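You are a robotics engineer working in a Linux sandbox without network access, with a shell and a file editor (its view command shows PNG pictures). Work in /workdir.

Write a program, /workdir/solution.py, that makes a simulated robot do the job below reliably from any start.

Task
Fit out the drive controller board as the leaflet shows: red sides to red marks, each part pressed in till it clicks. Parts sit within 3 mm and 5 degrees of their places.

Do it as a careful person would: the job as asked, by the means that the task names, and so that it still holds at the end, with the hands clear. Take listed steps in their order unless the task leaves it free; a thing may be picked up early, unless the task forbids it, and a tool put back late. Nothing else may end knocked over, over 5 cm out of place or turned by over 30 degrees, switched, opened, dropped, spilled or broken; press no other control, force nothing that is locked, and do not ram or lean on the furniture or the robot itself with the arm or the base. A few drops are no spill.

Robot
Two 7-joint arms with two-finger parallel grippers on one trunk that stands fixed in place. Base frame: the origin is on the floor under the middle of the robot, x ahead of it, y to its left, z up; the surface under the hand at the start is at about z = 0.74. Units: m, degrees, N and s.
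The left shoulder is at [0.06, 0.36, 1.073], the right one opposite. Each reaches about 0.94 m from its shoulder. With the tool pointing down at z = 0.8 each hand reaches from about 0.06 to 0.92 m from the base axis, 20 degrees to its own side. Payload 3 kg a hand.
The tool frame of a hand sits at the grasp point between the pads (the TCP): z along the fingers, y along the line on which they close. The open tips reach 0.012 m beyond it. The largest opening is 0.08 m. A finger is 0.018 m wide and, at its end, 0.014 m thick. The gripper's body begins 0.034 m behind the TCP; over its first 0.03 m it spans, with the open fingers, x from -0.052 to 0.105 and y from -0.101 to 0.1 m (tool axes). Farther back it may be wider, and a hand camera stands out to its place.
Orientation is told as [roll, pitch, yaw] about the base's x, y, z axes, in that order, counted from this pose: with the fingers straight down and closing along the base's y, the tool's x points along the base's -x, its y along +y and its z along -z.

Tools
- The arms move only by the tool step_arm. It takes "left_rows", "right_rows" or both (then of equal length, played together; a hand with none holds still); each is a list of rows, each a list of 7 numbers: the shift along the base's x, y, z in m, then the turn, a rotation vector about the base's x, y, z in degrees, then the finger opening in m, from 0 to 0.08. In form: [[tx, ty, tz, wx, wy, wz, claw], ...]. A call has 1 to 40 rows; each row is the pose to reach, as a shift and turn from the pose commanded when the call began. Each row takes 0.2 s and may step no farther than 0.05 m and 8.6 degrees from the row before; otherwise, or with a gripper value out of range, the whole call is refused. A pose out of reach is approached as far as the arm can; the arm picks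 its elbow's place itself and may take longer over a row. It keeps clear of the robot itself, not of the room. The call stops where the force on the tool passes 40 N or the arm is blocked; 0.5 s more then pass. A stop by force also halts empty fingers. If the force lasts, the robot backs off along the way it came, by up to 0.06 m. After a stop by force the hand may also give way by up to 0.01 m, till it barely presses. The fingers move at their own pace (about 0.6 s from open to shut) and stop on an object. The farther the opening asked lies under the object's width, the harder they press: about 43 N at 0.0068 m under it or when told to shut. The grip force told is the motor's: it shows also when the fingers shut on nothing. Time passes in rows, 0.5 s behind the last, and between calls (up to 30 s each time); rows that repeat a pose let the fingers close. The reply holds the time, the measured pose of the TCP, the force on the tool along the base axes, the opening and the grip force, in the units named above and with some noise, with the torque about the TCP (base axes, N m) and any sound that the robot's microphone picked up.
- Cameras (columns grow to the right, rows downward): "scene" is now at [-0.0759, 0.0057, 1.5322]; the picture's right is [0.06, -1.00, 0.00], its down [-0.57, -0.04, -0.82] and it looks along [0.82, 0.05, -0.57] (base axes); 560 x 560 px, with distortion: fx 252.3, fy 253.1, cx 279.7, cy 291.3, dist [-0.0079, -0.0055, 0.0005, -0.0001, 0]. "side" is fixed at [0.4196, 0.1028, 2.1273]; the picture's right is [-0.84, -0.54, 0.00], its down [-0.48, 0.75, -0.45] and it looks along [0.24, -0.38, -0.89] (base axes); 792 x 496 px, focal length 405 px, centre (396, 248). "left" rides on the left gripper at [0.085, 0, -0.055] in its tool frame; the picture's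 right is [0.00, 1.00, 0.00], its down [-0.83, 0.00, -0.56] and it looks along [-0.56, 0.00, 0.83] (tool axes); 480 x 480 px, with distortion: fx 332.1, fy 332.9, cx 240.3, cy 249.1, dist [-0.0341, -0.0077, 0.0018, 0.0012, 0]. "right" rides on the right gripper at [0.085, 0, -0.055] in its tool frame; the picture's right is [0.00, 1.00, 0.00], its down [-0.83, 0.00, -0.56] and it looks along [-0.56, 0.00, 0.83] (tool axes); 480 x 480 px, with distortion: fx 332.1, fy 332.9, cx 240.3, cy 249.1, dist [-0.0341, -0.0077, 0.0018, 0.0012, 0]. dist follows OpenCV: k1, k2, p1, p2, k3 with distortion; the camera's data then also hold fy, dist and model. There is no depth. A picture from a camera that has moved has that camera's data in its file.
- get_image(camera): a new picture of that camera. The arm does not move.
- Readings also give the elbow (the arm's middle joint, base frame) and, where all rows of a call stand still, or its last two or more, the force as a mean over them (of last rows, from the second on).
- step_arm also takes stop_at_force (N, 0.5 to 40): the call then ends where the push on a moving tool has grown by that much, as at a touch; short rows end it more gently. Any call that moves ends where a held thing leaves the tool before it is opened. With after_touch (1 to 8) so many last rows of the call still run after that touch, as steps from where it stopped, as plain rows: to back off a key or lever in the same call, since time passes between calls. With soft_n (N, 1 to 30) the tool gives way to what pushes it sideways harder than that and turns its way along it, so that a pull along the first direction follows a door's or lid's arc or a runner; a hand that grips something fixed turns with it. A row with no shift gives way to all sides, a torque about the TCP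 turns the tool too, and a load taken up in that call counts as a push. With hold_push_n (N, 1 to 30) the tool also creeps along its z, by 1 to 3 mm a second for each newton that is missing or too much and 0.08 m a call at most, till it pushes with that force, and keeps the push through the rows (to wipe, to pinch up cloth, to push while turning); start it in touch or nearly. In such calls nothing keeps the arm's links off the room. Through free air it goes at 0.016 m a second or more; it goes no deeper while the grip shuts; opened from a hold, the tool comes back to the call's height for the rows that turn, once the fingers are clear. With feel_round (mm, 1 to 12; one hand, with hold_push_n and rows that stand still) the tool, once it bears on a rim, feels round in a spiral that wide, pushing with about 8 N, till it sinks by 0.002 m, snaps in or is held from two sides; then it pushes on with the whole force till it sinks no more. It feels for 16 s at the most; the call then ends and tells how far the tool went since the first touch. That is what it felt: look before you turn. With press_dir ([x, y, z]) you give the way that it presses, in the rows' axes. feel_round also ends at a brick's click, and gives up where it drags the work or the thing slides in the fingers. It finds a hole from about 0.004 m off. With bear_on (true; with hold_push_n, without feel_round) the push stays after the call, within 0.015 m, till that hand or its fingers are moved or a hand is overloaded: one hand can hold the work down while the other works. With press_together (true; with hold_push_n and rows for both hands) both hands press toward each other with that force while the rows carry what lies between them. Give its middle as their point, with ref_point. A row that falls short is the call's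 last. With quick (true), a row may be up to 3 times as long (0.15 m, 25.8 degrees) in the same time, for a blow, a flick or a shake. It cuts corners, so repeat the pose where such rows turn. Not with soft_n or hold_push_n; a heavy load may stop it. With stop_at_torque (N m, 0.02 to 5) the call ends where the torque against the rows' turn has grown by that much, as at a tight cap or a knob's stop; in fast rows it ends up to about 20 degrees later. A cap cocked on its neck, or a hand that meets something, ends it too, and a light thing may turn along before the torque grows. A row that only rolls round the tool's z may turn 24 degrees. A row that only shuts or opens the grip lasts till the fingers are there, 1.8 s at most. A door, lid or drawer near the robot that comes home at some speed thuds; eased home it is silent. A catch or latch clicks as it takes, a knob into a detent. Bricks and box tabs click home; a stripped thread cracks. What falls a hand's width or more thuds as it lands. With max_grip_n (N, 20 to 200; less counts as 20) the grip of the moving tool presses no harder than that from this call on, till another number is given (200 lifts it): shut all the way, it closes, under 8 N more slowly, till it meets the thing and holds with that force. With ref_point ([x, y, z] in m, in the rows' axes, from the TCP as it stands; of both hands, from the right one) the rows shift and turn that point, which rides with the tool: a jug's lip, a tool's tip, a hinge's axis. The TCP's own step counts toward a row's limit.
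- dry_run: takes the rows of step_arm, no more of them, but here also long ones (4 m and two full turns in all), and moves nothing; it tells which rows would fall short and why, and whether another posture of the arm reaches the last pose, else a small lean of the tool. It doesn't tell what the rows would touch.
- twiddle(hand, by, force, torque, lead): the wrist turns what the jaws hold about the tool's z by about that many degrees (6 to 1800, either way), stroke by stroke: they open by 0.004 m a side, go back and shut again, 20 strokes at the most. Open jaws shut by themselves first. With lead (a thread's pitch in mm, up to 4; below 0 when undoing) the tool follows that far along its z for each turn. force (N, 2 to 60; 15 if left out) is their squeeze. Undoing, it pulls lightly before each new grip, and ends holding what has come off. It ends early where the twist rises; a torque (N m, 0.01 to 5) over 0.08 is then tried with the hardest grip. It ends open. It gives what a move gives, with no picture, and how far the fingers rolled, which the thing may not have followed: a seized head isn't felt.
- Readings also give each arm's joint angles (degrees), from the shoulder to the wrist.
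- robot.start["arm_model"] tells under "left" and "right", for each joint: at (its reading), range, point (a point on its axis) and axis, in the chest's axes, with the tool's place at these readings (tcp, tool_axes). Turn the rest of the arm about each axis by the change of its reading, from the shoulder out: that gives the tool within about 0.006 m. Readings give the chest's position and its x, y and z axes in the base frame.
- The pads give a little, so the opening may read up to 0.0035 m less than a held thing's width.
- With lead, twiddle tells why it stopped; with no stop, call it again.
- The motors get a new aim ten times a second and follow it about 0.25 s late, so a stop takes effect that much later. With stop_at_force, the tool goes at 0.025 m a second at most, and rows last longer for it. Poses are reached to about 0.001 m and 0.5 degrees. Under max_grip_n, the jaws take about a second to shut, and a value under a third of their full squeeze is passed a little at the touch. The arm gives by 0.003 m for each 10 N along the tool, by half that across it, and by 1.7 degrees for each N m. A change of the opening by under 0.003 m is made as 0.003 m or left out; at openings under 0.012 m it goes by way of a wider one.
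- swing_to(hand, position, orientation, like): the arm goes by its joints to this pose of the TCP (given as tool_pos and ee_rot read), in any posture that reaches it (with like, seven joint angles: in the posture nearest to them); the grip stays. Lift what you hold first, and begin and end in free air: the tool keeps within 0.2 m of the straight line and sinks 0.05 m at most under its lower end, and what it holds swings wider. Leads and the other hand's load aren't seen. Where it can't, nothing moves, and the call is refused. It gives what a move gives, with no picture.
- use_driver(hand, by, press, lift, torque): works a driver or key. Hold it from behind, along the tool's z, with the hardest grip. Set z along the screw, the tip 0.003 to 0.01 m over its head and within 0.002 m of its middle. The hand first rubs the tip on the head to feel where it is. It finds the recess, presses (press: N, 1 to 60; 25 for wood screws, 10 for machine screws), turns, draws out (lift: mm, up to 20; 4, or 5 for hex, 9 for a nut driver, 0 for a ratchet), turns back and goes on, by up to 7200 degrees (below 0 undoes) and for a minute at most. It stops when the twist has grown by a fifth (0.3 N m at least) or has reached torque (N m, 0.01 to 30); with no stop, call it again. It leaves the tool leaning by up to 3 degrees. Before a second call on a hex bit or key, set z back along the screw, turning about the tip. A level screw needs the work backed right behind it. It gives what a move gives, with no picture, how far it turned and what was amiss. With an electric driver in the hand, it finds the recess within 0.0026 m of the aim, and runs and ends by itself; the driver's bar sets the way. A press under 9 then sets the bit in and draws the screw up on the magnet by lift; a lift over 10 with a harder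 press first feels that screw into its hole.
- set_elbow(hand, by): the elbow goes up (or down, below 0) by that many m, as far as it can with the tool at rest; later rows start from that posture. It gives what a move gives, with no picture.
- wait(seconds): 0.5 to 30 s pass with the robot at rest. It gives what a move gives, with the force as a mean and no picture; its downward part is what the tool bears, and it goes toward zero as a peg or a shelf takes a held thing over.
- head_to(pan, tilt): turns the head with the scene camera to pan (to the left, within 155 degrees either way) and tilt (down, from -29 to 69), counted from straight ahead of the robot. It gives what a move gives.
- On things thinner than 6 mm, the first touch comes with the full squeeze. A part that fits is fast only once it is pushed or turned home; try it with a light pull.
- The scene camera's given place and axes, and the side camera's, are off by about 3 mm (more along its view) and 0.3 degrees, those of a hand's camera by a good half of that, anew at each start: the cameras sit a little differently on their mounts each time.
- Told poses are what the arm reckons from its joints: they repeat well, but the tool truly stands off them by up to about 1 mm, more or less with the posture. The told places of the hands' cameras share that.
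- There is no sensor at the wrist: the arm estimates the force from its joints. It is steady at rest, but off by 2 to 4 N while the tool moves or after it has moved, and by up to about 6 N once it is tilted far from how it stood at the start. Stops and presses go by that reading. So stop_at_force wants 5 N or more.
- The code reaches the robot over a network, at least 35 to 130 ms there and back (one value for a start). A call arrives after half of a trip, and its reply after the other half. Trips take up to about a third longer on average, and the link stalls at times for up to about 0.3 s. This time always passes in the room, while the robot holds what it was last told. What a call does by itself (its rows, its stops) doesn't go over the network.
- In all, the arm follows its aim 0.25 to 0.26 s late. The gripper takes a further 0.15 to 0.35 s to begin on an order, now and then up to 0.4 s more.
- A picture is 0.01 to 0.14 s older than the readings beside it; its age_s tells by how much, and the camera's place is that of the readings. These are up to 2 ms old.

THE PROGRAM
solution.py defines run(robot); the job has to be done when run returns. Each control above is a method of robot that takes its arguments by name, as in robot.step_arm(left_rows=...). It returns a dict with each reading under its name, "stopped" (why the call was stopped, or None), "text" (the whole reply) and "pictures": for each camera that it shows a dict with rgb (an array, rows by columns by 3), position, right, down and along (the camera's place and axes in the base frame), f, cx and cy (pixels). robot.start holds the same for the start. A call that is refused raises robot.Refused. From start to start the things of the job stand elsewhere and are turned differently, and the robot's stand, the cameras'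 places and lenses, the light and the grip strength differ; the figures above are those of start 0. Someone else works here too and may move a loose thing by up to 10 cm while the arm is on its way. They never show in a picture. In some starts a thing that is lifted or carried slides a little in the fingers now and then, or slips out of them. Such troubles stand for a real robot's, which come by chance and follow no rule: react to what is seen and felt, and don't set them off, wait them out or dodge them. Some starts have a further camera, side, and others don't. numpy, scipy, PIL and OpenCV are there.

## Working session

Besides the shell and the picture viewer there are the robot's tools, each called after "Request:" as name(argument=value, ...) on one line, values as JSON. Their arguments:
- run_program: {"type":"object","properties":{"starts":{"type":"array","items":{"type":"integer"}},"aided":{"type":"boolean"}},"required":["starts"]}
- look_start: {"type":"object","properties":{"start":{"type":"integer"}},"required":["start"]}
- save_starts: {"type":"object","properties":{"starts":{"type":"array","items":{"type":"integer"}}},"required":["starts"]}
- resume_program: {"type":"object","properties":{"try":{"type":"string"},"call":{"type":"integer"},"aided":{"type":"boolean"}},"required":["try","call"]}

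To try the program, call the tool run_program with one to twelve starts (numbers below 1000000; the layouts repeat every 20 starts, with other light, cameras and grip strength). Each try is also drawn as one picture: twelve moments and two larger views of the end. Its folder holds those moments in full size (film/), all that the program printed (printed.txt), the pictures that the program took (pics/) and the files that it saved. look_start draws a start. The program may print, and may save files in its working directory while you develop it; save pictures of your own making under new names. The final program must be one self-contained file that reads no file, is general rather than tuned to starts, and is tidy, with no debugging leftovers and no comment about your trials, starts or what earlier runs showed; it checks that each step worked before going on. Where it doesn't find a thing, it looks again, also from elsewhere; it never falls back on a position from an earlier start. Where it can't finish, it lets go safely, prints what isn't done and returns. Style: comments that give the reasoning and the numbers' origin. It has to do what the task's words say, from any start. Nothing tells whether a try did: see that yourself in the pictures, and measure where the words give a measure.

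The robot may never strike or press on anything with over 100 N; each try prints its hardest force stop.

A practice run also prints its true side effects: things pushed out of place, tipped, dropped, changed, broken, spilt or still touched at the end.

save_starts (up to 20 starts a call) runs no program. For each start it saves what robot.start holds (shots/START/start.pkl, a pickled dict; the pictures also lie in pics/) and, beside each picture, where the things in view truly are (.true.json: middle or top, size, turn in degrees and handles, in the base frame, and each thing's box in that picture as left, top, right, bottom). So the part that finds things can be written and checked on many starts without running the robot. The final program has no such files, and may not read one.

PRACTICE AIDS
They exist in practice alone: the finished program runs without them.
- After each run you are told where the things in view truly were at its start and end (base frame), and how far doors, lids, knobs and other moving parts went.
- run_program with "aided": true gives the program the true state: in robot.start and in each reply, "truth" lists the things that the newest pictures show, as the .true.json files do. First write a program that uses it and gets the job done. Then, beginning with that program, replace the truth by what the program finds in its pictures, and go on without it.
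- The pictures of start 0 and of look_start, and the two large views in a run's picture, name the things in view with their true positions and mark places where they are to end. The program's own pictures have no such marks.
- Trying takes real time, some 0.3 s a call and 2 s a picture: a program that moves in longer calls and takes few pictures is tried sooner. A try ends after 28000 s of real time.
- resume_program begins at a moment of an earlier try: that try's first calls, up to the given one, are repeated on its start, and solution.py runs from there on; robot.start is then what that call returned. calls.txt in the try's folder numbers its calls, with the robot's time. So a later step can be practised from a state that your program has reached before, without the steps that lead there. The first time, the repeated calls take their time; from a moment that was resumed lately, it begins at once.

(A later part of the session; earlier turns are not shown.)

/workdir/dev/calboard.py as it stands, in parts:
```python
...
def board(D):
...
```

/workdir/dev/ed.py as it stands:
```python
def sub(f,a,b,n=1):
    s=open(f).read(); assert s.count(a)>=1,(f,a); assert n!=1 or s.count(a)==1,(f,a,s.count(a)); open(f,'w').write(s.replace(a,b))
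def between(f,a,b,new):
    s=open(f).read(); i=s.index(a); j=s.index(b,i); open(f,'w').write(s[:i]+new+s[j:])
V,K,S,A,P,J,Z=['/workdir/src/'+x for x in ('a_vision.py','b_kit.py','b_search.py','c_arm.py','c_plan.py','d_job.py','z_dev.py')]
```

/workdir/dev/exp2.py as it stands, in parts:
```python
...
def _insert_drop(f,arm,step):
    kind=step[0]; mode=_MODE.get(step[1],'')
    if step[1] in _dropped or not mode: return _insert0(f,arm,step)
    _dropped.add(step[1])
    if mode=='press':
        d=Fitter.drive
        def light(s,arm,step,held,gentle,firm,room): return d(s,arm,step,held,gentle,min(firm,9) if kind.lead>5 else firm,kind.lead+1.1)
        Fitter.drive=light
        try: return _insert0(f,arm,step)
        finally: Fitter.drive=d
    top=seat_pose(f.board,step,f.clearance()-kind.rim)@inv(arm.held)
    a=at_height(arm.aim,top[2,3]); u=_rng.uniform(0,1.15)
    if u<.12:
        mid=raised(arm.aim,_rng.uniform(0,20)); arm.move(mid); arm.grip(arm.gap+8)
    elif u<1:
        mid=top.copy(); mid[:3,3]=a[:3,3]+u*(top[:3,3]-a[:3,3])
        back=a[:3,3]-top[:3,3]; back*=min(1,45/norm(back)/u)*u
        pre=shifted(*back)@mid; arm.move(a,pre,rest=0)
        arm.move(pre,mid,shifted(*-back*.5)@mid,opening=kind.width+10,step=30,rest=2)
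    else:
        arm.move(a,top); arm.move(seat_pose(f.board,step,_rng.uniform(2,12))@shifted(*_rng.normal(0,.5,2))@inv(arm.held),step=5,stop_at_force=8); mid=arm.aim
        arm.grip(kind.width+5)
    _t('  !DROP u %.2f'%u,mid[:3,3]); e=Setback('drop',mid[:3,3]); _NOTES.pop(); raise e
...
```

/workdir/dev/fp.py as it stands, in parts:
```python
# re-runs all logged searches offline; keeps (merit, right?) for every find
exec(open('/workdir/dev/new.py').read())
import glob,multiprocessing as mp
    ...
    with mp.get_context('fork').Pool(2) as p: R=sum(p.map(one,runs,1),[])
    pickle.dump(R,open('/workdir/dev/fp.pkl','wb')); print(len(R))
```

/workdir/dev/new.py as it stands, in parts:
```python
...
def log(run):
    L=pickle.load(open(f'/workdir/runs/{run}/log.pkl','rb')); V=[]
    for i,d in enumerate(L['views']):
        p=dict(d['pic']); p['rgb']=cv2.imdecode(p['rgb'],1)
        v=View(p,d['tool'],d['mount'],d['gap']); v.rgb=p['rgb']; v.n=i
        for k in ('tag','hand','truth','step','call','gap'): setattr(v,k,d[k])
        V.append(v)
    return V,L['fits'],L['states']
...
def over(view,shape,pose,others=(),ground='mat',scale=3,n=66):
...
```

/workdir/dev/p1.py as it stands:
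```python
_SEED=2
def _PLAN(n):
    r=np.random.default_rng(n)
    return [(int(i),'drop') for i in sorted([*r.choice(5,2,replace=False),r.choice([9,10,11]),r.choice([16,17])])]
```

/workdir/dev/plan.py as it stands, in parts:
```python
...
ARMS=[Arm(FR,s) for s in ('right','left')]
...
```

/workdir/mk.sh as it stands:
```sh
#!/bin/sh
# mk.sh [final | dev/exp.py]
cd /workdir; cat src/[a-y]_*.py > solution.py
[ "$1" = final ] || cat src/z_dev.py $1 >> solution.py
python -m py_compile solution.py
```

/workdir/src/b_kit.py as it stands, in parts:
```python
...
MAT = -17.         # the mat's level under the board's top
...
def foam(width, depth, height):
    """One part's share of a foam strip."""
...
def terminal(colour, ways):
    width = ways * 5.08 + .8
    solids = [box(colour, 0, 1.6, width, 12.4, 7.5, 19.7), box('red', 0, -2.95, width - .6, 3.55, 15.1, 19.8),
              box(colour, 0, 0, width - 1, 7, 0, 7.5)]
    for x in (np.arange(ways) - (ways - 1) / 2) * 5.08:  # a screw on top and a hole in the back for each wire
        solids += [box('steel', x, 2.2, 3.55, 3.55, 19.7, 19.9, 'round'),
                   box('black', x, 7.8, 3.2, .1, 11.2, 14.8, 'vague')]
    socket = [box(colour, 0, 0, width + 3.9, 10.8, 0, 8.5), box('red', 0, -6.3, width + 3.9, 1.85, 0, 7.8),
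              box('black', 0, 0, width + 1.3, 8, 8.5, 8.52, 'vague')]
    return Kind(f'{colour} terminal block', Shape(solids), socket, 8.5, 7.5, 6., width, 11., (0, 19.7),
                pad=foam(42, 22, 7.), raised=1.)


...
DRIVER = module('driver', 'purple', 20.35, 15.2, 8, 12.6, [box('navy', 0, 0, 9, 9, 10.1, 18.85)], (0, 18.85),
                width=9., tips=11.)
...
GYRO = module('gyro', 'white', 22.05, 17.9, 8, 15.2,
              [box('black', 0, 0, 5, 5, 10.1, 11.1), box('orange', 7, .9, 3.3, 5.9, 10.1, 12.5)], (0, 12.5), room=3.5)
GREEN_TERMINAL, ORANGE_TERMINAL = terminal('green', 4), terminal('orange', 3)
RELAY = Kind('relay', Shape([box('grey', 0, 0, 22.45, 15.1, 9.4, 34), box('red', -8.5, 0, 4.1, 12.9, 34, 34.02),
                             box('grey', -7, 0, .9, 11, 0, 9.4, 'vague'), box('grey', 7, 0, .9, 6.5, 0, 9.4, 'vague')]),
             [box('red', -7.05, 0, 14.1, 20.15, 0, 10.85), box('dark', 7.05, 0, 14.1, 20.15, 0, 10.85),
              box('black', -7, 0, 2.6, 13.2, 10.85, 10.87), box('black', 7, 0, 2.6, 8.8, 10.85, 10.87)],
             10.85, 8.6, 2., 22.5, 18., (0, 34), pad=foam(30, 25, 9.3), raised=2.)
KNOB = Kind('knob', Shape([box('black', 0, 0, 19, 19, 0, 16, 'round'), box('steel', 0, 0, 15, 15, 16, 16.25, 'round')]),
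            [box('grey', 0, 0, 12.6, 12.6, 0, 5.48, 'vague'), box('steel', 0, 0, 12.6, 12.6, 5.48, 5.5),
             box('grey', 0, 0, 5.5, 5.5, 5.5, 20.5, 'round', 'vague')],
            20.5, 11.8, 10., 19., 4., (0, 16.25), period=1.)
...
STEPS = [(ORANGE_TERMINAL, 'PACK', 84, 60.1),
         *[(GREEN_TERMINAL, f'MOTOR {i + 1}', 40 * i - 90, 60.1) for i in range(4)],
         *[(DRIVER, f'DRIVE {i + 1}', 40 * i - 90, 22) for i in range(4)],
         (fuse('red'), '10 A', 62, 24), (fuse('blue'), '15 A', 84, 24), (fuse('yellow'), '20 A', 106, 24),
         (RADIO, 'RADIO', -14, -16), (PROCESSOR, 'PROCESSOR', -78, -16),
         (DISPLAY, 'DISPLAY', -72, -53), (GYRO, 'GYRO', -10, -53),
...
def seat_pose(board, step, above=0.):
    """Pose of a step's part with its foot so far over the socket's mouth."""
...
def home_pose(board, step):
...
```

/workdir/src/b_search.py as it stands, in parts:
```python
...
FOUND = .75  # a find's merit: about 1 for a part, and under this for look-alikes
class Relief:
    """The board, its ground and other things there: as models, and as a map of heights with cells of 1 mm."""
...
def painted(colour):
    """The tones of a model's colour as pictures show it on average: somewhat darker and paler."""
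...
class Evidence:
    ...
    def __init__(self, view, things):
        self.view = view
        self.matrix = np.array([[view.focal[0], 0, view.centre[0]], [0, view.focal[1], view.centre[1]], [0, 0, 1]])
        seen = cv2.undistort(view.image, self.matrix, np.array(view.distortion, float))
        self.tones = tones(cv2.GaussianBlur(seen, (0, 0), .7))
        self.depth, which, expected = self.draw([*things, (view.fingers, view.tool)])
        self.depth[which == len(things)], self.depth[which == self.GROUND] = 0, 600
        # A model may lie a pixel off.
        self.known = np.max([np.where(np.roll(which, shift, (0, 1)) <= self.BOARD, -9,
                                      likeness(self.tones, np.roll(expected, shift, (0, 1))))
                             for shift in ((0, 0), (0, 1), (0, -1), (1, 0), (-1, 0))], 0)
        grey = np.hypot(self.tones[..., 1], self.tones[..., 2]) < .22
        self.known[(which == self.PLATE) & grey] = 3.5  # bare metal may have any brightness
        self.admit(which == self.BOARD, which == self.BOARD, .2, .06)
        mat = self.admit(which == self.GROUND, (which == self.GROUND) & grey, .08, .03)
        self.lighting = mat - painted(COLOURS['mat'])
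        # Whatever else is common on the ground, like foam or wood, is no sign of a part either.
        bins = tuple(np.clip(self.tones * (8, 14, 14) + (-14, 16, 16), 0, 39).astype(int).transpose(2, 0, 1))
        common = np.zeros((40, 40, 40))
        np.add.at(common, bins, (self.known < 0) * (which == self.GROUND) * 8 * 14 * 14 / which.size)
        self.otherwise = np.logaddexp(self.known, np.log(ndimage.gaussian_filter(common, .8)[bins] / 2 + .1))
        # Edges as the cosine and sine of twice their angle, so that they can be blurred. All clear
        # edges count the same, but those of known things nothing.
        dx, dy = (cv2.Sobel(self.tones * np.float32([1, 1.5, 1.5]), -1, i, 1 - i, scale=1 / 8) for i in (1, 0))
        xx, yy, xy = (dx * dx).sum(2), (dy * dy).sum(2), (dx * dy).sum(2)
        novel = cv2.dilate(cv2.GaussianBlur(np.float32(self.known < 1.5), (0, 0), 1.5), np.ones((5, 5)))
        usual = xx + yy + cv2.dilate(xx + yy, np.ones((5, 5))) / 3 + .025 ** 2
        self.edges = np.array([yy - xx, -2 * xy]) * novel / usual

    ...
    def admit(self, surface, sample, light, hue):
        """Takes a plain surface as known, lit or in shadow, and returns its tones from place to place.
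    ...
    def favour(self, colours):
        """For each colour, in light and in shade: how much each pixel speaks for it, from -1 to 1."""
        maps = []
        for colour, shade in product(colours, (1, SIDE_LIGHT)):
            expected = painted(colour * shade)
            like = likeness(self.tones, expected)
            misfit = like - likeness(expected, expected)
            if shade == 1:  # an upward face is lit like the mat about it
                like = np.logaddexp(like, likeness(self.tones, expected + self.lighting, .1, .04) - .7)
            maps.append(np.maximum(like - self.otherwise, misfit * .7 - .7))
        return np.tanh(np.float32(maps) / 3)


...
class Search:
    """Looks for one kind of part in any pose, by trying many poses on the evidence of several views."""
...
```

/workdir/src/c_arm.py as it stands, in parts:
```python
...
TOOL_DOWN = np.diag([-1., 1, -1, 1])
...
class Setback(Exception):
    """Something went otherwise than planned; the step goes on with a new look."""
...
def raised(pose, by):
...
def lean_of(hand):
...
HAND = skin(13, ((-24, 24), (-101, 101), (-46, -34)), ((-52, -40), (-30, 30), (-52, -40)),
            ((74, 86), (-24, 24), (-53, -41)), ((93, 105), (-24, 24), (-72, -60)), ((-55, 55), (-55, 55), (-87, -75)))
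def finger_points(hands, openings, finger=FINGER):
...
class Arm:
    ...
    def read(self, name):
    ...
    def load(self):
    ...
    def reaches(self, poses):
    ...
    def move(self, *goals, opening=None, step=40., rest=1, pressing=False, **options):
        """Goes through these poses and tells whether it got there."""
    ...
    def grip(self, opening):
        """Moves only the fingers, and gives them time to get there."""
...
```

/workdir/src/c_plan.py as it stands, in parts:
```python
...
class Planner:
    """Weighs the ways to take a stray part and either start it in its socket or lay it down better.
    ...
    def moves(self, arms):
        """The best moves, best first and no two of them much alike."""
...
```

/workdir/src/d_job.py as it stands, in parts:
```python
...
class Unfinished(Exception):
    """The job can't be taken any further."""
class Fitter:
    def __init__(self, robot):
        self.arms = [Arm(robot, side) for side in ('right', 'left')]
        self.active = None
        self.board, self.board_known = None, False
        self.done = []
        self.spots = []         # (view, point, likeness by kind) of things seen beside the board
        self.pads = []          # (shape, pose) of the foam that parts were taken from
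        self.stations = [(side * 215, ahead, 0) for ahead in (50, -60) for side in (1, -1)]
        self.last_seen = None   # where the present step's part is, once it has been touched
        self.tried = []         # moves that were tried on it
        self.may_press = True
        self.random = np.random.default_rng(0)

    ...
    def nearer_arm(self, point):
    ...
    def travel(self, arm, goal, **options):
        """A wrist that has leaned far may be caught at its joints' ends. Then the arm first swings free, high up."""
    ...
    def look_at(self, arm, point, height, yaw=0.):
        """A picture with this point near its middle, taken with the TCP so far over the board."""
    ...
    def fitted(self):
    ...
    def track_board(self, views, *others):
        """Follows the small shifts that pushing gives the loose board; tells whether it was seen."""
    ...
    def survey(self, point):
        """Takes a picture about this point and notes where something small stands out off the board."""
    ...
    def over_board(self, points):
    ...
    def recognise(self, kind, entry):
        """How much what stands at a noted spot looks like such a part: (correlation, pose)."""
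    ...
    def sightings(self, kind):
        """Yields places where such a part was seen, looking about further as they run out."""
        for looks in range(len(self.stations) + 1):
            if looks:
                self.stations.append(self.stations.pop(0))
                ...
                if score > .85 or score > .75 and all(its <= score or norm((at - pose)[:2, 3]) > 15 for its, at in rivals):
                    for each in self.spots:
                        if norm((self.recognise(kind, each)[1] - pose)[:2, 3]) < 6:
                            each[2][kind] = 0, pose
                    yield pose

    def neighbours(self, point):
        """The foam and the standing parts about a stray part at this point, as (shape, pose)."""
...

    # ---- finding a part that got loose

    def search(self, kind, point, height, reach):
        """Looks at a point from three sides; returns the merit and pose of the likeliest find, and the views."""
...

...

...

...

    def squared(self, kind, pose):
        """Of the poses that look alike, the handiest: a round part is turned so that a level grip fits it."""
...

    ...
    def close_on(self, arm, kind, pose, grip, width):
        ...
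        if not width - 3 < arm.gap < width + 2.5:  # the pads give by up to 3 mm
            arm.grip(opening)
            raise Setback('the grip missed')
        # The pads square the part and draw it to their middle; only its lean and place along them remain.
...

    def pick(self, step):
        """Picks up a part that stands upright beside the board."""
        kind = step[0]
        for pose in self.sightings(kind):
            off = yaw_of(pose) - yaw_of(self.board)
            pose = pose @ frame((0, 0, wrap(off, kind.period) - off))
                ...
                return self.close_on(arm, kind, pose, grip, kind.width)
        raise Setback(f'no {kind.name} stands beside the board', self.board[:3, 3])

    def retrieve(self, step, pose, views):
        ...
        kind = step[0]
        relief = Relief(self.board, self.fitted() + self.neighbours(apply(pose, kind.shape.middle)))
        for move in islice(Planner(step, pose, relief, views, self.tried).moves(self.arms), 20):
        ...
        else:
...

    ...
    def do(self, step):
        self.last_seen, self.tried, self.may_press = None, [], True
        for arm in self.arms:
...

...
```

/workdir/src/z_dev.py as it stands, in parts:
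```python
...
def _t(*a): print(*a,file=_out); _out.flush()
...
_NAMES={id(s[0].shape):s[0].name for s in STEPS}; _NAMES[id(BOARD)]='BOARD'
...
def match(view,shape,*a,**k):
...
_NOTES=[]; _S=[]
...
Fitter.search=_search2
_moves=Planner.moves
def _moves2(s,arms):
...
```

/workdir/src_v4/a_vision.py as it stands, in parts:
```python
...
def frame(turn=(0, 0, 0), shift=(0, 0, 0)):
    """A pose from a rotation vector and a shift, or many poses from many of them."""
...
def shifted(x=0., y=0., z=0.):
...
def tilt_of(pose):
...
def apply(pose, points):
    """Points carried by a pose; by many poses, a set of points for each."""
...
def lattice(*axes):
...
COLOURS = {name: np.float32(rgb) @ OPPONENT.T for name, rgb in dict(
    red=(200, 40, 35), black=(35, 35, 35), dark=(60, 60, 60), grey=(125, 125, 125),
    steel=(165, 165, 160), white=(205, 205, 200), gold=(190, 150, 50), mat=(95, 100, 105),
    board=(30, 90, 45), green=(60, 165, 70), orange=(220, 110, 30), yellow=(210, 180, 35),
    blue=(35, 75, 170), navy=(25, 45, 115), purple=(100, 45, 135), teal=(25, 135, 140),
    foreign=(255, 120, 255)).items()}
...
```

View /tmp/a.png

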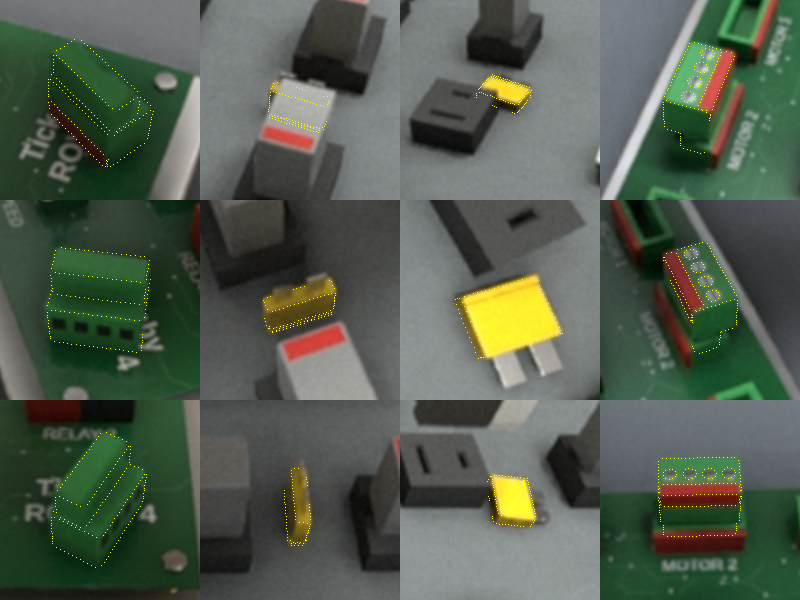

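```bash
cd /workdir && cat > /tmp/t7.py <<'E'
import sys
exec(open('/workdir/dev/new.py').read())
import multiprocessing as mp
CASES=[('014_start33',6),('014_start33',8),('014_start33',9),('014_start37',2),('014_start37',4),('014_start32',1),('014_start33',10),('014_start37',7),('014_start37',9),('012_start26',11),('014_start43',7),('012_start26',9)]
def one(c):
    run,n=c; V,F,S=log(run); s=pickle.load(open(f'/workdir/runs/{run}/log.pkl','rb'))['searches'][n]; k=GREEN_TERMINAL; b=s['board']; views=[V[i] for i in s['views']]
    R=Search(k,views,Relief(b,[(STEPS[i][0].shape,home_pose(b,STEPS[i])) for i in s['done']]),np.random.default_rng(0)).run(s['point'],s['reach'])
    return '%s.%d '%(run[-2:],n)+' '.join('%.2f t%d%s'%(m,tilt_of(p),apply(inv(b),apply(p,k.shape.middle)).round().astype(int).tolist()) for m,p in R[:2]).replace(', ',',')
cv2.setNumThreads(1)
with mp.get_context('fork').Pool(2) as p: print('\n'.join(p.map(one,CASES,1)))
E
export OMP_NUM_THREADS=1 OPENBLAS_NUM_THREADS=1; python /tmp/t7.py > /tmp/o1; python - <<'E'
exec(open('/workdir/dev/ed.py').read())
between(S,"        self.admit(which == self.BOARD, which","        # Whatever else",'''        board = self.admit(which == self.BOARD, which == self.BOARD, .14, .06)
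        mat = self.admit(which == self.GROUND, (which == self.GROUND) & grey, .08, .03)
        self.lighting = np.where((which == self.GROUND)[..., None], mat - painted(COLOURS['mat']),
                                 (board - painted(COLOURS['board'])) * np.float32([1, 0, 0]))
''')
sub(S,"lit like the mat about it","lit like the mat or the board about it")
E
python /tmp/t7.py > /tmp/o2; paste /tmp/o1 /tmp/o2
```

```text
33.6 0.61 t179[95,-59,9] 0.36 t129[-13,35,25]	33.6 0.68 t179[95,-59,9]
33.8 0.44 t177[94,-59,9]	33.8 0.50 t177[94,-59,9]
33.9 0.44 t173[94,-60,10]	33.9 0.53 t176[94,-59,9]
37.2 0.59 t87[92,-60,6] 0.30 t125[-8,34,27]	37.2 0.67 t89[92,-60,6] 0.18 t129[32,51,19]
37.4 0.58 t90[92,-60,6]	37.4 0.65 t89[92,-60,6]
32.1 1.16 t1[-50,62,12] 0.63 t13[-160,136,-6]	32.1 1.19 t1[-50,62,12] 0.63 t13[-160,136,-6]
33.10 0.25 t174[-11,57,20] 0.24 t80[-47,56,20]	33.10 0.28 t175[-11,57,20] 0.22 t161[25,57,20]
37.7 0.25 t176[-12,57,19] 0.24 t160[26,58,19]	37.7 0.25 t178[-12,60,19] 0.23 t160[25,60,19]
37.9 0.21 t132[-91,54,18] 0.16 t129[-48,54,17]	37.9 0.20 t125[-90,54,18] 0.16 t132[-16,42,15]
26.11 1.21 t89[70,-44,7] 0.67 t149[31,53,19]	26.11 1.23 t104[71,-46,9] 0.92 t105[70,-47,23]
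43.7 0.93 t87[95,-59,6] 0.20 t91[-5,46,16]	43.7 0.98 t89[94,-59,6]
26.9 0.94 t88[70,-45,6] 0.21 t125[31,54,18]	26.9 0.99 t91[71,-45,6]
```

```bash
cd /workdir && python - <<'E'
exec(open('/workdir/dev/ed.py').read())
between(J,"    def search(self","    def squared(",'''    def credit(self, kind, merit, pose):
        """A find's merit in the light of what else is known."""
        place = pose[:3, 3]
        faint = kind is GREEN_TERMINAL and self.over_board(place)  # green on green shows little but its edges
        sightings = (self.recognise(kind, entry) for entry in self.spots)
        another = any(score > .8 and norm(at[:3, 3] - place) < 8 for score, at in sightings)
        return merit + .3 * faint - .7 * another - .2 * sum(norm(each - place) < 10 for each in self.missed)

    def search(self, kind, point, height, reach):
        """Looks at a point from three sides; returns the merit and pose of the likeliest find, and the views."""
        views = [self.look_at(self.nearer_arm(point), point, height, yaw) for yaw in (-70, 70, 0)]
        self.track_board(views)
        finds = Search(kind, views, Relief(self.board, self.fitted()), self.random).run(point, reach)
        finds = [(self.credit(kind, merit, pose), pose) for merit, pose in finds]
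        return *max(finds, key=lambda find: find[0], default=(0, None)), views

    def locate(self, kind):
        """Searches where the part was last seen, then all over the mat and about it. Returns its pose and views."""
        places = apply(self.board, lattice((-310, -200, -70, 70, 200, 310), (130, 10, -110), (0,)))
        places = sorted(places, key=lambda place: norm(place - self.last_seen))
        for bar in FOUND - np.array([0, .2, .35]):  # where nothing clear turns up, a fainter find has to do
            for point in (self.last_seen, *(places + self.random.normal(0, 8, (len(places), 3)))):
                merit, pose, views = self.search(kind, point, 95, 110)
                if merit > bar - .15:
                    middle = apply(pose, kind.shape.middle)
                    if merit < FOUND + .15 or norm((middle - point)[:2]) > 40:
                        merit, pose, views = self.search(kind, middle, 70, 20)
                if merit > bar:
                    self.last_seen = apply(pose, kind.shape.middle)
                    return self.squared(kind, pose), views
        raise Unfinished(f'no {kind.name} is to be found')

''')
sub(J,'''                    for each in self.spots:
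                        if norm((self.recognise(kind, each)[1] - pose)[:2, 3]) < 6:
                            each[2][kind] = 0, pose
                    yield pose
''','''                    self.strike_off(kind, pose)
                    yield pose

    def strike_off(self, kind, pose):
        """The part at this pose is being dealt with, so it no longer counts as standing ready."""
        for entry in self.spots:
            if norm((self.recognise(kind, entry)[1] - pose)[:2, 3]) < 8:
                entry[2][kind] = 0, pose
''')
between(J,"    def neighbours(","    # ---- finding a part that got loose",'''    def neighbours(self, kind, stray):
        """The foam and the standing parts about a part that lies at the pose stray, as (shape, pose)."""
        middle, things = apply(stray, kind.shape.middle), list(self.pads)
        if not self.over_board(middle):
            self.survey(middle)
            self.strike_off(kind, stray)
        for entry in self.spots:
            if norm(entry[1] - middle) < 170:
                other = max((step[0] for step in STEPS[len(self.done):]), key=lambda each: self.recognise(each, entry)[0])
                score, pose = self.recognise(other, entry)
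                if score > .75 and norm((pose[:3, 3] - middle)[:2]) > 14:
                    things += [(shape, pose) for shape in (other.shape, other.pad) if shape]
        return things

''')
sub(J,"self.neighbours(apply(pose, kind.shape.middle))","self.neighbours(kind, pose)")
sub(J,"        self.may_press = True\n        self.random","        self.missed = []        # places where the fingers shut on nothing\n        self.may_press = True\n        self.random")
sub(J,"self.last_seen, self.tried, self.may_press = None, [], True","self.last_seen, self.tried, self.missed, self.may_press = None, [], [], True")
sub(J,'''            arm.grip(opening)
            raise Setback('the grip missed')''','''            self.missed += [] if arm.holds else [pose[:3, 3]]
            arm.grip(opening)
            raise Setback('the grip missed')''')
sub(J,'''        kind = step[0]
        for pose in self.sightings(kind):
            off =''','''        kind, place = step[0], self.board[:3, 3]
        for pose in self.sightings(kind):
            place, off = pose[:3, 3],''')
sub(J,"stands beside the board', self.board[:3, 3])","stands beside the board', place)")
sub(Z,"_moves=Planner.moves","""_neigh=Fitter.neighbours
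def _neigh2(s,kind,pose):
    t=_time.time(); R=_neigh(s,kind,pose); _t('  NEIGH %.0fs'%(_time.time()-t),[(_NAMES.get(id(x),'pad')[:9],apply(inv(s.board),p[:3,3])[:2].round().tolist()) for x,p in R]); return R
Fitter.neighbours=_neigh2
_moves=Planner.moves""")
E
cat > /tmp/t8.py <<'E'
# planner with obstacles on the logged cases where the fingers were stopped
exec(open('/workdir/dev/plan.py').read())
import multiprocessing as mp
LAY=[(GREEN_TERMINAL,x,134) for x in (-159,-201,-243,-285)]+[(DRIVER,x,70) for x in (-159,-201,-243,-285)]+[(ORANGE_TERMINAL,285,134),(RELAY,180,65),(RELAY,240,65),(GYRO,180,-5),(KNOB,245,-5)]+[(STEPS[9+i][0],160+38*i,132) for i in range(3)]
R=pickle.load(open('/workdir/dev/fp.pkl','rb'))
def one(r):
    run,n=r['run'],r['n']; V,F,S=log(run); s=pickle.load(open(f'/workdir/runs/{run}/log.pkl','rb'))['searches'][n]; b=s['board']; views=[V[i] for i in s['views']]
    step=[x for x in STEPS if x[1]==s['step']][0]; k=step[0]; pose=r['finds'][0][1]; c=r['finds'][0][4]; th=[]
    for kk,x,y in LAY:
        p=b@shifted(x,y,MAT+kk.raised)
        if kk.pad: th.append((kk.pad,p))
        if kk is not k or (k is RELAY and x==(240 if s['step']=='RELAY 1' else 0)): th.append((kk.shape,p))
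    rel=Relief(b,[(STEPS[i][0].shape,home_pose(b,STEPS[i])) for i in s['done']]+th)
    ms=list(islice(Planner(step,pose,rel,views,[]).moves(ARMS),2))
    return '%s.%d %s t%d %s: '%(run[-2:],n,s['step'],tilt_of(pose),c.round().astype(int).tolist())+' ; '.join(map(desc,ms))
C=[];seen=set()
for r in R:
    if r['run'][:3]=='014' and r['finds'] and r['finds'][0][0]>.68:
        c=r['finds'][0][4]; key=(r['run'],r['kind'],tuple((c[:2]/15).round()))
        if (abs(c[0])>125 or c[1]>83) and tilt_of(r['finds'][0][1])>20 and key not in seen: seen.add(key); C.append(r)
cv2.setNumThreads(1)
with mp.get_context('fork').Pool(2) as p: print('\n'.join(p.map(one,C,1)).replace(', ',','))
E
export OMP_NUM_THREADS=1 OPENBLAS_NUM_THREADS=1; python /tmp/t8.py
```

```text
32.2 15 A t79 [156,84,-14]: 2.9 r y w18 L3 L10>t90 ; 2.9 r y w18 L3 L10>t90
33.0 PACK t91 [219,97,-8]: 2.7 r z w20 L2 L0>t90 ; 2.8 r z w20 L8 L5>t90
33.1 PACK t90 [218,98,-9]: 2.6 r z w20 L1 L0>t90 ; 2.7 r z w20 L10 L5>t90
33.4 MOTOR 2 t176 [-56,102,-8]: 4.0 r y w7 L20 L50>t110 ; 4.2 l x w21 L8 L5>t180
33.19 RELAY 1 t90 [154,49,-9]: 2.6 r x w22 L31 L60>t0 ; 2.8 r x w22 L2 L0>t90
34.2 15 A t85 [155,63,-14]: 2.8 r y w18 L2 L5>t90 ; 2.9 r y w18 L2 L5>t90
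34.19 RELAY 2 t90 [147,65,-9]: 2.6 r x w22 L1 L0>t90 ; 2.7 r x w22 L1 L0>t90
35.1 MOTOR 1 t89 [-172,110,-11]: 2.6 l x w21 L1 L0>t90 ; 2.8 l x w21 L11 L10>t90
35.5 RELAY 1 t99 [139,54,-7]: 2.7 r x w22 L2 L10>t90 ; 2.9 r x w22 L11 L20>t90
36.4 20 A t89 [204,97,-15]: 4.2 r z w20 L3 L0>t90 ; 7.8 r z w12 L2 L5>t90
37.0 MOTOR 3 t177 [-71,113,-8]: 4.2 r x w21 L17 L45>t120 ; 4.2 l x w21 L17 L45>t120
37.14 MOTOR 4 t179 [-97,126,-7]: 4.0 l x w21 L20 L45>t115 ; 4.2 l x w21 L10 L10>t180
37.18 RELAY 1 t90 [160,42,-9]: 2.9 r z w25 L9 L5>t90 ; 2.9 r z w25 L9 L5>t90
37.20 RELAY 1 t90 [189,31,-9]: 2.7 r x w22 L30 L60>t0 ; 2.8 r x w22 L5 L5>t90
38.1 MOTOR 4 t48 [-129,113,-9]: 3.1 l x w21 L7 L0>t55 ; 3.2 l x w21 L16 L5>t55
38.5 20 A t179 [209,70,-7]: 4.2 r y w18 L1 L0>t180 ; 4.2 r y w18 L1 L0>t180
38.22 20 A t89 [200,54,-14]: 2.8 r y w19 L3 L0>t90 ; 2.8 r y w19 L3 L0>t90
38.23 20 A t89 [207,53,-15]: 3.1 r y w19 L3 L0>t90 ; 3.1 r y w19 L3 L0>t90
38.25 RELAY 2 t89 [211,41,-9]: 2.8 r x w22 L5 L5>t90 ; 2.8 r x w22 L5 L5>t90
39.0 MOTOR 3 t89 [-117,126,-11]: 3.0 l x w21 L11 L10>t90 ; 3.6 l x w21 L21 L20>t90
39.7 MOTOR 4 t88 [-111,117,-11]: 3.0 l x w21 L6 L5>t90 ; 3.1 l x w21 L16 L15>t90
39.11 15 A t115 [213,112,-10]: 2.9 r y w19 L10 L15>t90 ; 3.0 r y w19 L1 L20>t95
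39.14 RELAY 1 t90 [163,31,-9]: 2.5 r x w22 L31 L60>t0 ; 2.8 r x w22 L1 L0>t90
41.2 MOTOR 2 t88 [-141,111,-11]: 2.6 l x w21 L1 L0>t90 ; 2.8 l x w21 L11 L10>t90
41.7 RELAY 1 t89 [148,30,-5]: 2.3 r y w15 L20 L60>t10 ; 2.6 r y w15 L1 L0>t90
42.0 PACK t87 [169,104,-11]: 2.7 r x w16 L2 L0>t90 ; 2.7 r x w16 L8 L10>t90
42.3 MOTOR 3 t89 [-83,109,-11]: 2.7 l x w21 L11 L10>t90 ; 2.9 r x w21 L16 L15>t90
42.6 15 A t90 [153,59,-14]: 2.7 r y w19 L1 L0>t90 ; 2.7 r y w19 L1 L0>t90
42.9 RELAY 2 t90 [164,21,-9]: 2.6 r x w22 L0 L0>t90 ; 2.7 r x w22 L10 L10>t90
43.0 PACK t88 [232,101,-11]: 2.6 r x w16 L2 L0>t90 ; 2.7 r x w16 L9 L10>t90
43.5 MOTOR 2 t88 [-97,105,-11]: 2.6 l x w21 L7 L5>t90 ; 2.9 l x w21 L17 L15>t90
43.8 10 A t89 [159,92,-15]: 5.2 r z w12 L5 L5>t90 ; 5.2 r z w12 L5 L5>t90
```

```bash
cd /workdir && cat > /tmp/t9.py <<'E'
exec(open('/workdir/dev/new.py').read())
import re,glob
LAY=[(GREEN_TERMINAL,x,134) for x in (-159,-201,-243,-285)]+[(DRIVER,x,70) for x in (-159,-201,-243,-285)]+[(ORANGE_TERMINAL,285,134),(RELAY,180,65),(RELAY,240,65),(GYRO,180,-5),(KNOB,245,-5)]+[(STEPS[9+i][0],160+38*i,132) for i in range(3)]
for f in sorted(glob.glob('/workdir/runs/014_*/trace.txt')):
    run=f.split('/')[-2]; SS=pickle.load(open(f'/workdir/runs/{run}/log.pkl','rb'))['searches']; L=open(f).read().split('\n'); cnt=0
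    for i,l in enumerate(L):
        m=re.match(r'\s+!SEARCH (\d+)',l)
        if m: s=SS[int(m[1])]
        if 'SETBACK the fingers' in l:
            m=re.match(r'\s+#(\d+) t\d+ (\w) (\S+) pos \[(.*?)\] d \[(.*?)\] \[(.*?)\] F \[(.*?)\] gap (\S+)(.*)',L[i-1])
            p,d=(np.array(m[j].split(),float) for j in (4,5)); e=np.array(m[6].split(','),float); b=s['board']; k=[x for x in STEPS if x[1]==s['step']][0][0]
            tool=frame(Rotation.from_euler('xyz',e,degrees=True).as_rotvec(degrees=True),p)@TOOL_DOWN; th=[]
            for kk,x,y in LAY:
                q=b@shifted(x,y,MAT+kk.raised)
                if kk.pad: th.append((kk.pad,q))
                if kk is not k or (k is RELAY and x==(240 if s['step']=='RELAY 1' else 0)): th.append((kk.shape,q))
            rel=Relief(b,th); own=Relief(b,[(k.shape,s['pose'])]); g=np.array(float(m[8]))
            a=rel.over(finger_points(tool,g),1,MAT).min(); h=rel.over(apply(tool,HAND),7,MAT).min()
            lp=apply(inv(s['pose']),finger_points(tool,g)); dist=np.maximum(k.shape.low[:,None]-lp,lp-k.shape.high[:,None]).max(2).min()
            cnt+=1
            if cnt<5 or k is RELAY: print(run[-2:],m[1],s['step'],'short %.1f lean %d  fingers %.1f hand %.1f part %.1f'%(d[2],lean_of(tool),a,h,dist),apply(inv(b),p).round(),'F',m[7],re.findall(r'THERE \[(.*?)\]',m[9])[0].split(',')[5])
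E
python /tmp/t9.py
```

```text
33 74 PACK short 13.0 lean 15  fingers -5.0 hand 19.3 part 2.0 [219.  99.  12.] F 1.1, 0.9, 2.2  46.9
33 413 RELAY 1 short 8.8 lean 30  fingers -0.5 hand 12.9 part 2.9 [158.  43.   9.] F 1.5, 1.8, 1.6  -3.3
34 171 15 A short 8.2 lean 4  fingers -0.2 hand 19.6 part 4.7 [159.  63.   6.] F 0.4, 0.1, -0.4  39.0
34 186 15 A short 9.6 lean 1  fingers -0.1 hand 21.2 part 3.7 [158.  64.   6.] F 0.5, -0.1, 0.0  44.4
34 201 15 A short 9.8 lean 0  fingers 0.2 hand 21.5 part 4.2 [160.  64.   6.] F 0.4, 0.7, -0.1  44.5
34 216 15 A short 9.0 lean 2  fingers 0.1 hand 20.7 part 3.7 [159.  63.   6.] F 0.7, -0.5, 0.6  40.0
35 235 RELAY 1 short 2.5 lean 0  fingers -0.1 hand 28.1 part 2.6 [146.  50.   6.] F -2.6, 0.7, 5.0  42.6
36 196 20 A short 19.8 lean 2  fingers 0.2 hand 29.5 part 15.6 [207.  97.  16.] F 0.6, -1.2, 1.1  47.6
36 210 20 A short 7.7 lean 2  fingers -9.1 hand 16.8 part 3.5 [210.  97.   4.] F 0.8, -1.6, 1.1  46.5
36 225 20 A short 7.6 lean 2  fingers -12.0 hand 16.5 part 3.4 [210.  97.   4.] F 0.7, -0.1, 0.2  45.4
36 240 20 A short 20.6 lean 1  fingers 0.4 hand 30.5 part 16.2 [207.  99.  17.] F -0.1, -0.6, 1.1  48.8
37 406 RELAY 1 short 10.3 lean 31  fingers -0.0 hand -0.2 part 2.2 [166.  40.   9.] F 1.7, -0.7, 1.2  20.1
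37 420 RELAY 1 short 7.1 lean 29  fingers -0.5 hand 5.6 part 1.4 [200.  29.   7.] F 0.3, -1.1, 3.2  23.7
38 127 MOTOR 4 short 4.3 lean 5  fingers 7.2 hand 27.0 part 3.1 [-129.  114.    3.] F -0.6, -2.0, 1.3  52.4
38 218 20 A short 3.7 lean 3  fingers -0.2 hand 9.1 part 2.7 [211.  71.  -4.] F -3.4, -2.3, 5.6  41.9
38 257 20 A short 17.4 lean 1  fingers -0.3 hand 20.9 part 2.2 [204.  71.   7.] F -1.5, -0.5, 1.5  41.1
38 296 20 A short 28.0 lean 3  fingers -0.1 hand 45.7 part 22.3 [209.  73.  31.] F -0.5, -0.1, 1.5  51.4
38 599 RELAY 2 short 8.5 lean 1  fingers -0.3 hand 36.7 part 3.0 [209.  39.   6.] F 1.8, -0.6, 0.9  38.7
39 79 MOTOR 3 short 7.6 lean 9  fingers 2.0 hand 22.7 part 2.7 [-117.  126.    5.] F 1.0, -1.8, 1.3  50.0
39 93 MOTOR 3 short 6.1 lean 7  fingers 1.5 hand 25.3 part 2.7 [-117.  119.    4.] F 1.4, -1.3, 1.1  52.5
39 107 MOTOR 3 short 7.6 lean 15  fingers 1.1 hand 16.8 part 2.5 [-116.  135.    6.] F 0.3, -1.6, 2.7  41.8
39 121 MOTOR 3 short 3.9 lean 7  fingers 1.6 hand 31.9 part 2.9 [-118.  124.    7.] F -2.7, 0.1, 8.5  52.0
39 377 RELAY 1 short 5.8 lean 30  fingers -1.0 hand -2.9 part 2.6 [168.  27.   5.] F -0.9, 1.9, 0.7  3.9
41 133 MOTOR 2 short 4.8 lean 5  fingers 0.1 hand 34.3 part 1.9 [-140.  112.    2.] F 0.7, -0.6, 0.5  50.0
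43 279 10 A short 10.3 lean 0  fingers -25.1 hand 20.5 part 6.1 [158.  92.   6.] F 0.9, -1.4, 4.4  64.4
43 341 10 A short 8.1 lean 1  fingers 0.4 hand 19.5 part 3.9 [151.  96.   4.] F -0.1, -1.4, 3.0  49.3
```

```bash
cd /workdir && python - <<'E'
exec(open('/workdir/dev/ed.py').read())
sub(K,"foam(42, 22, 7.)","foam(42, 24, 7.)")
sub('/workdir/dev/exp2.py',"    top=seat_pose(","""    if mode=='away':
        for _ in range(99):
            t=_rng.uniform(0,7); to=shifted(*_rng.uniform(60,100)*np.array([np.cos(t),np.sin(t)]))@arm.aim; c=apply(inv(f.board),to[:3,3])
            if (abs(c[0])>325 or c[1]<-75 or _>60) and c[1]<165 and arm.reaches(to): break
        f.travel(arm,raised(to,5)); arm.move(raised(to,-10),step=4,stop_at_force=8); arm.grip(kind.width+10); _t('  !DROP away',c)
        e=Setback('drop',f.board[:3,3]); _NOTES.pop(); raise e
    top=seat_pose(""")
open('/workdir/dev/p1.py','w').write('''_SEED=3
def _PLAN(n):
    r=np.random.default_rng(n)
    steps=sorted([r.choice(5),r.choice([5,6,7,8,12,13,14,15,18]),r.choice([9,10,11]),r.choice([16,17])]); a=r.integers(6)
    return [(int(i),'away' if j==a else 'drop') for j,i in enumerate(steps)]
''')
E
./mk.sh "dev/exp2.py dev/p1.py"
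```

```text
(no output)
```

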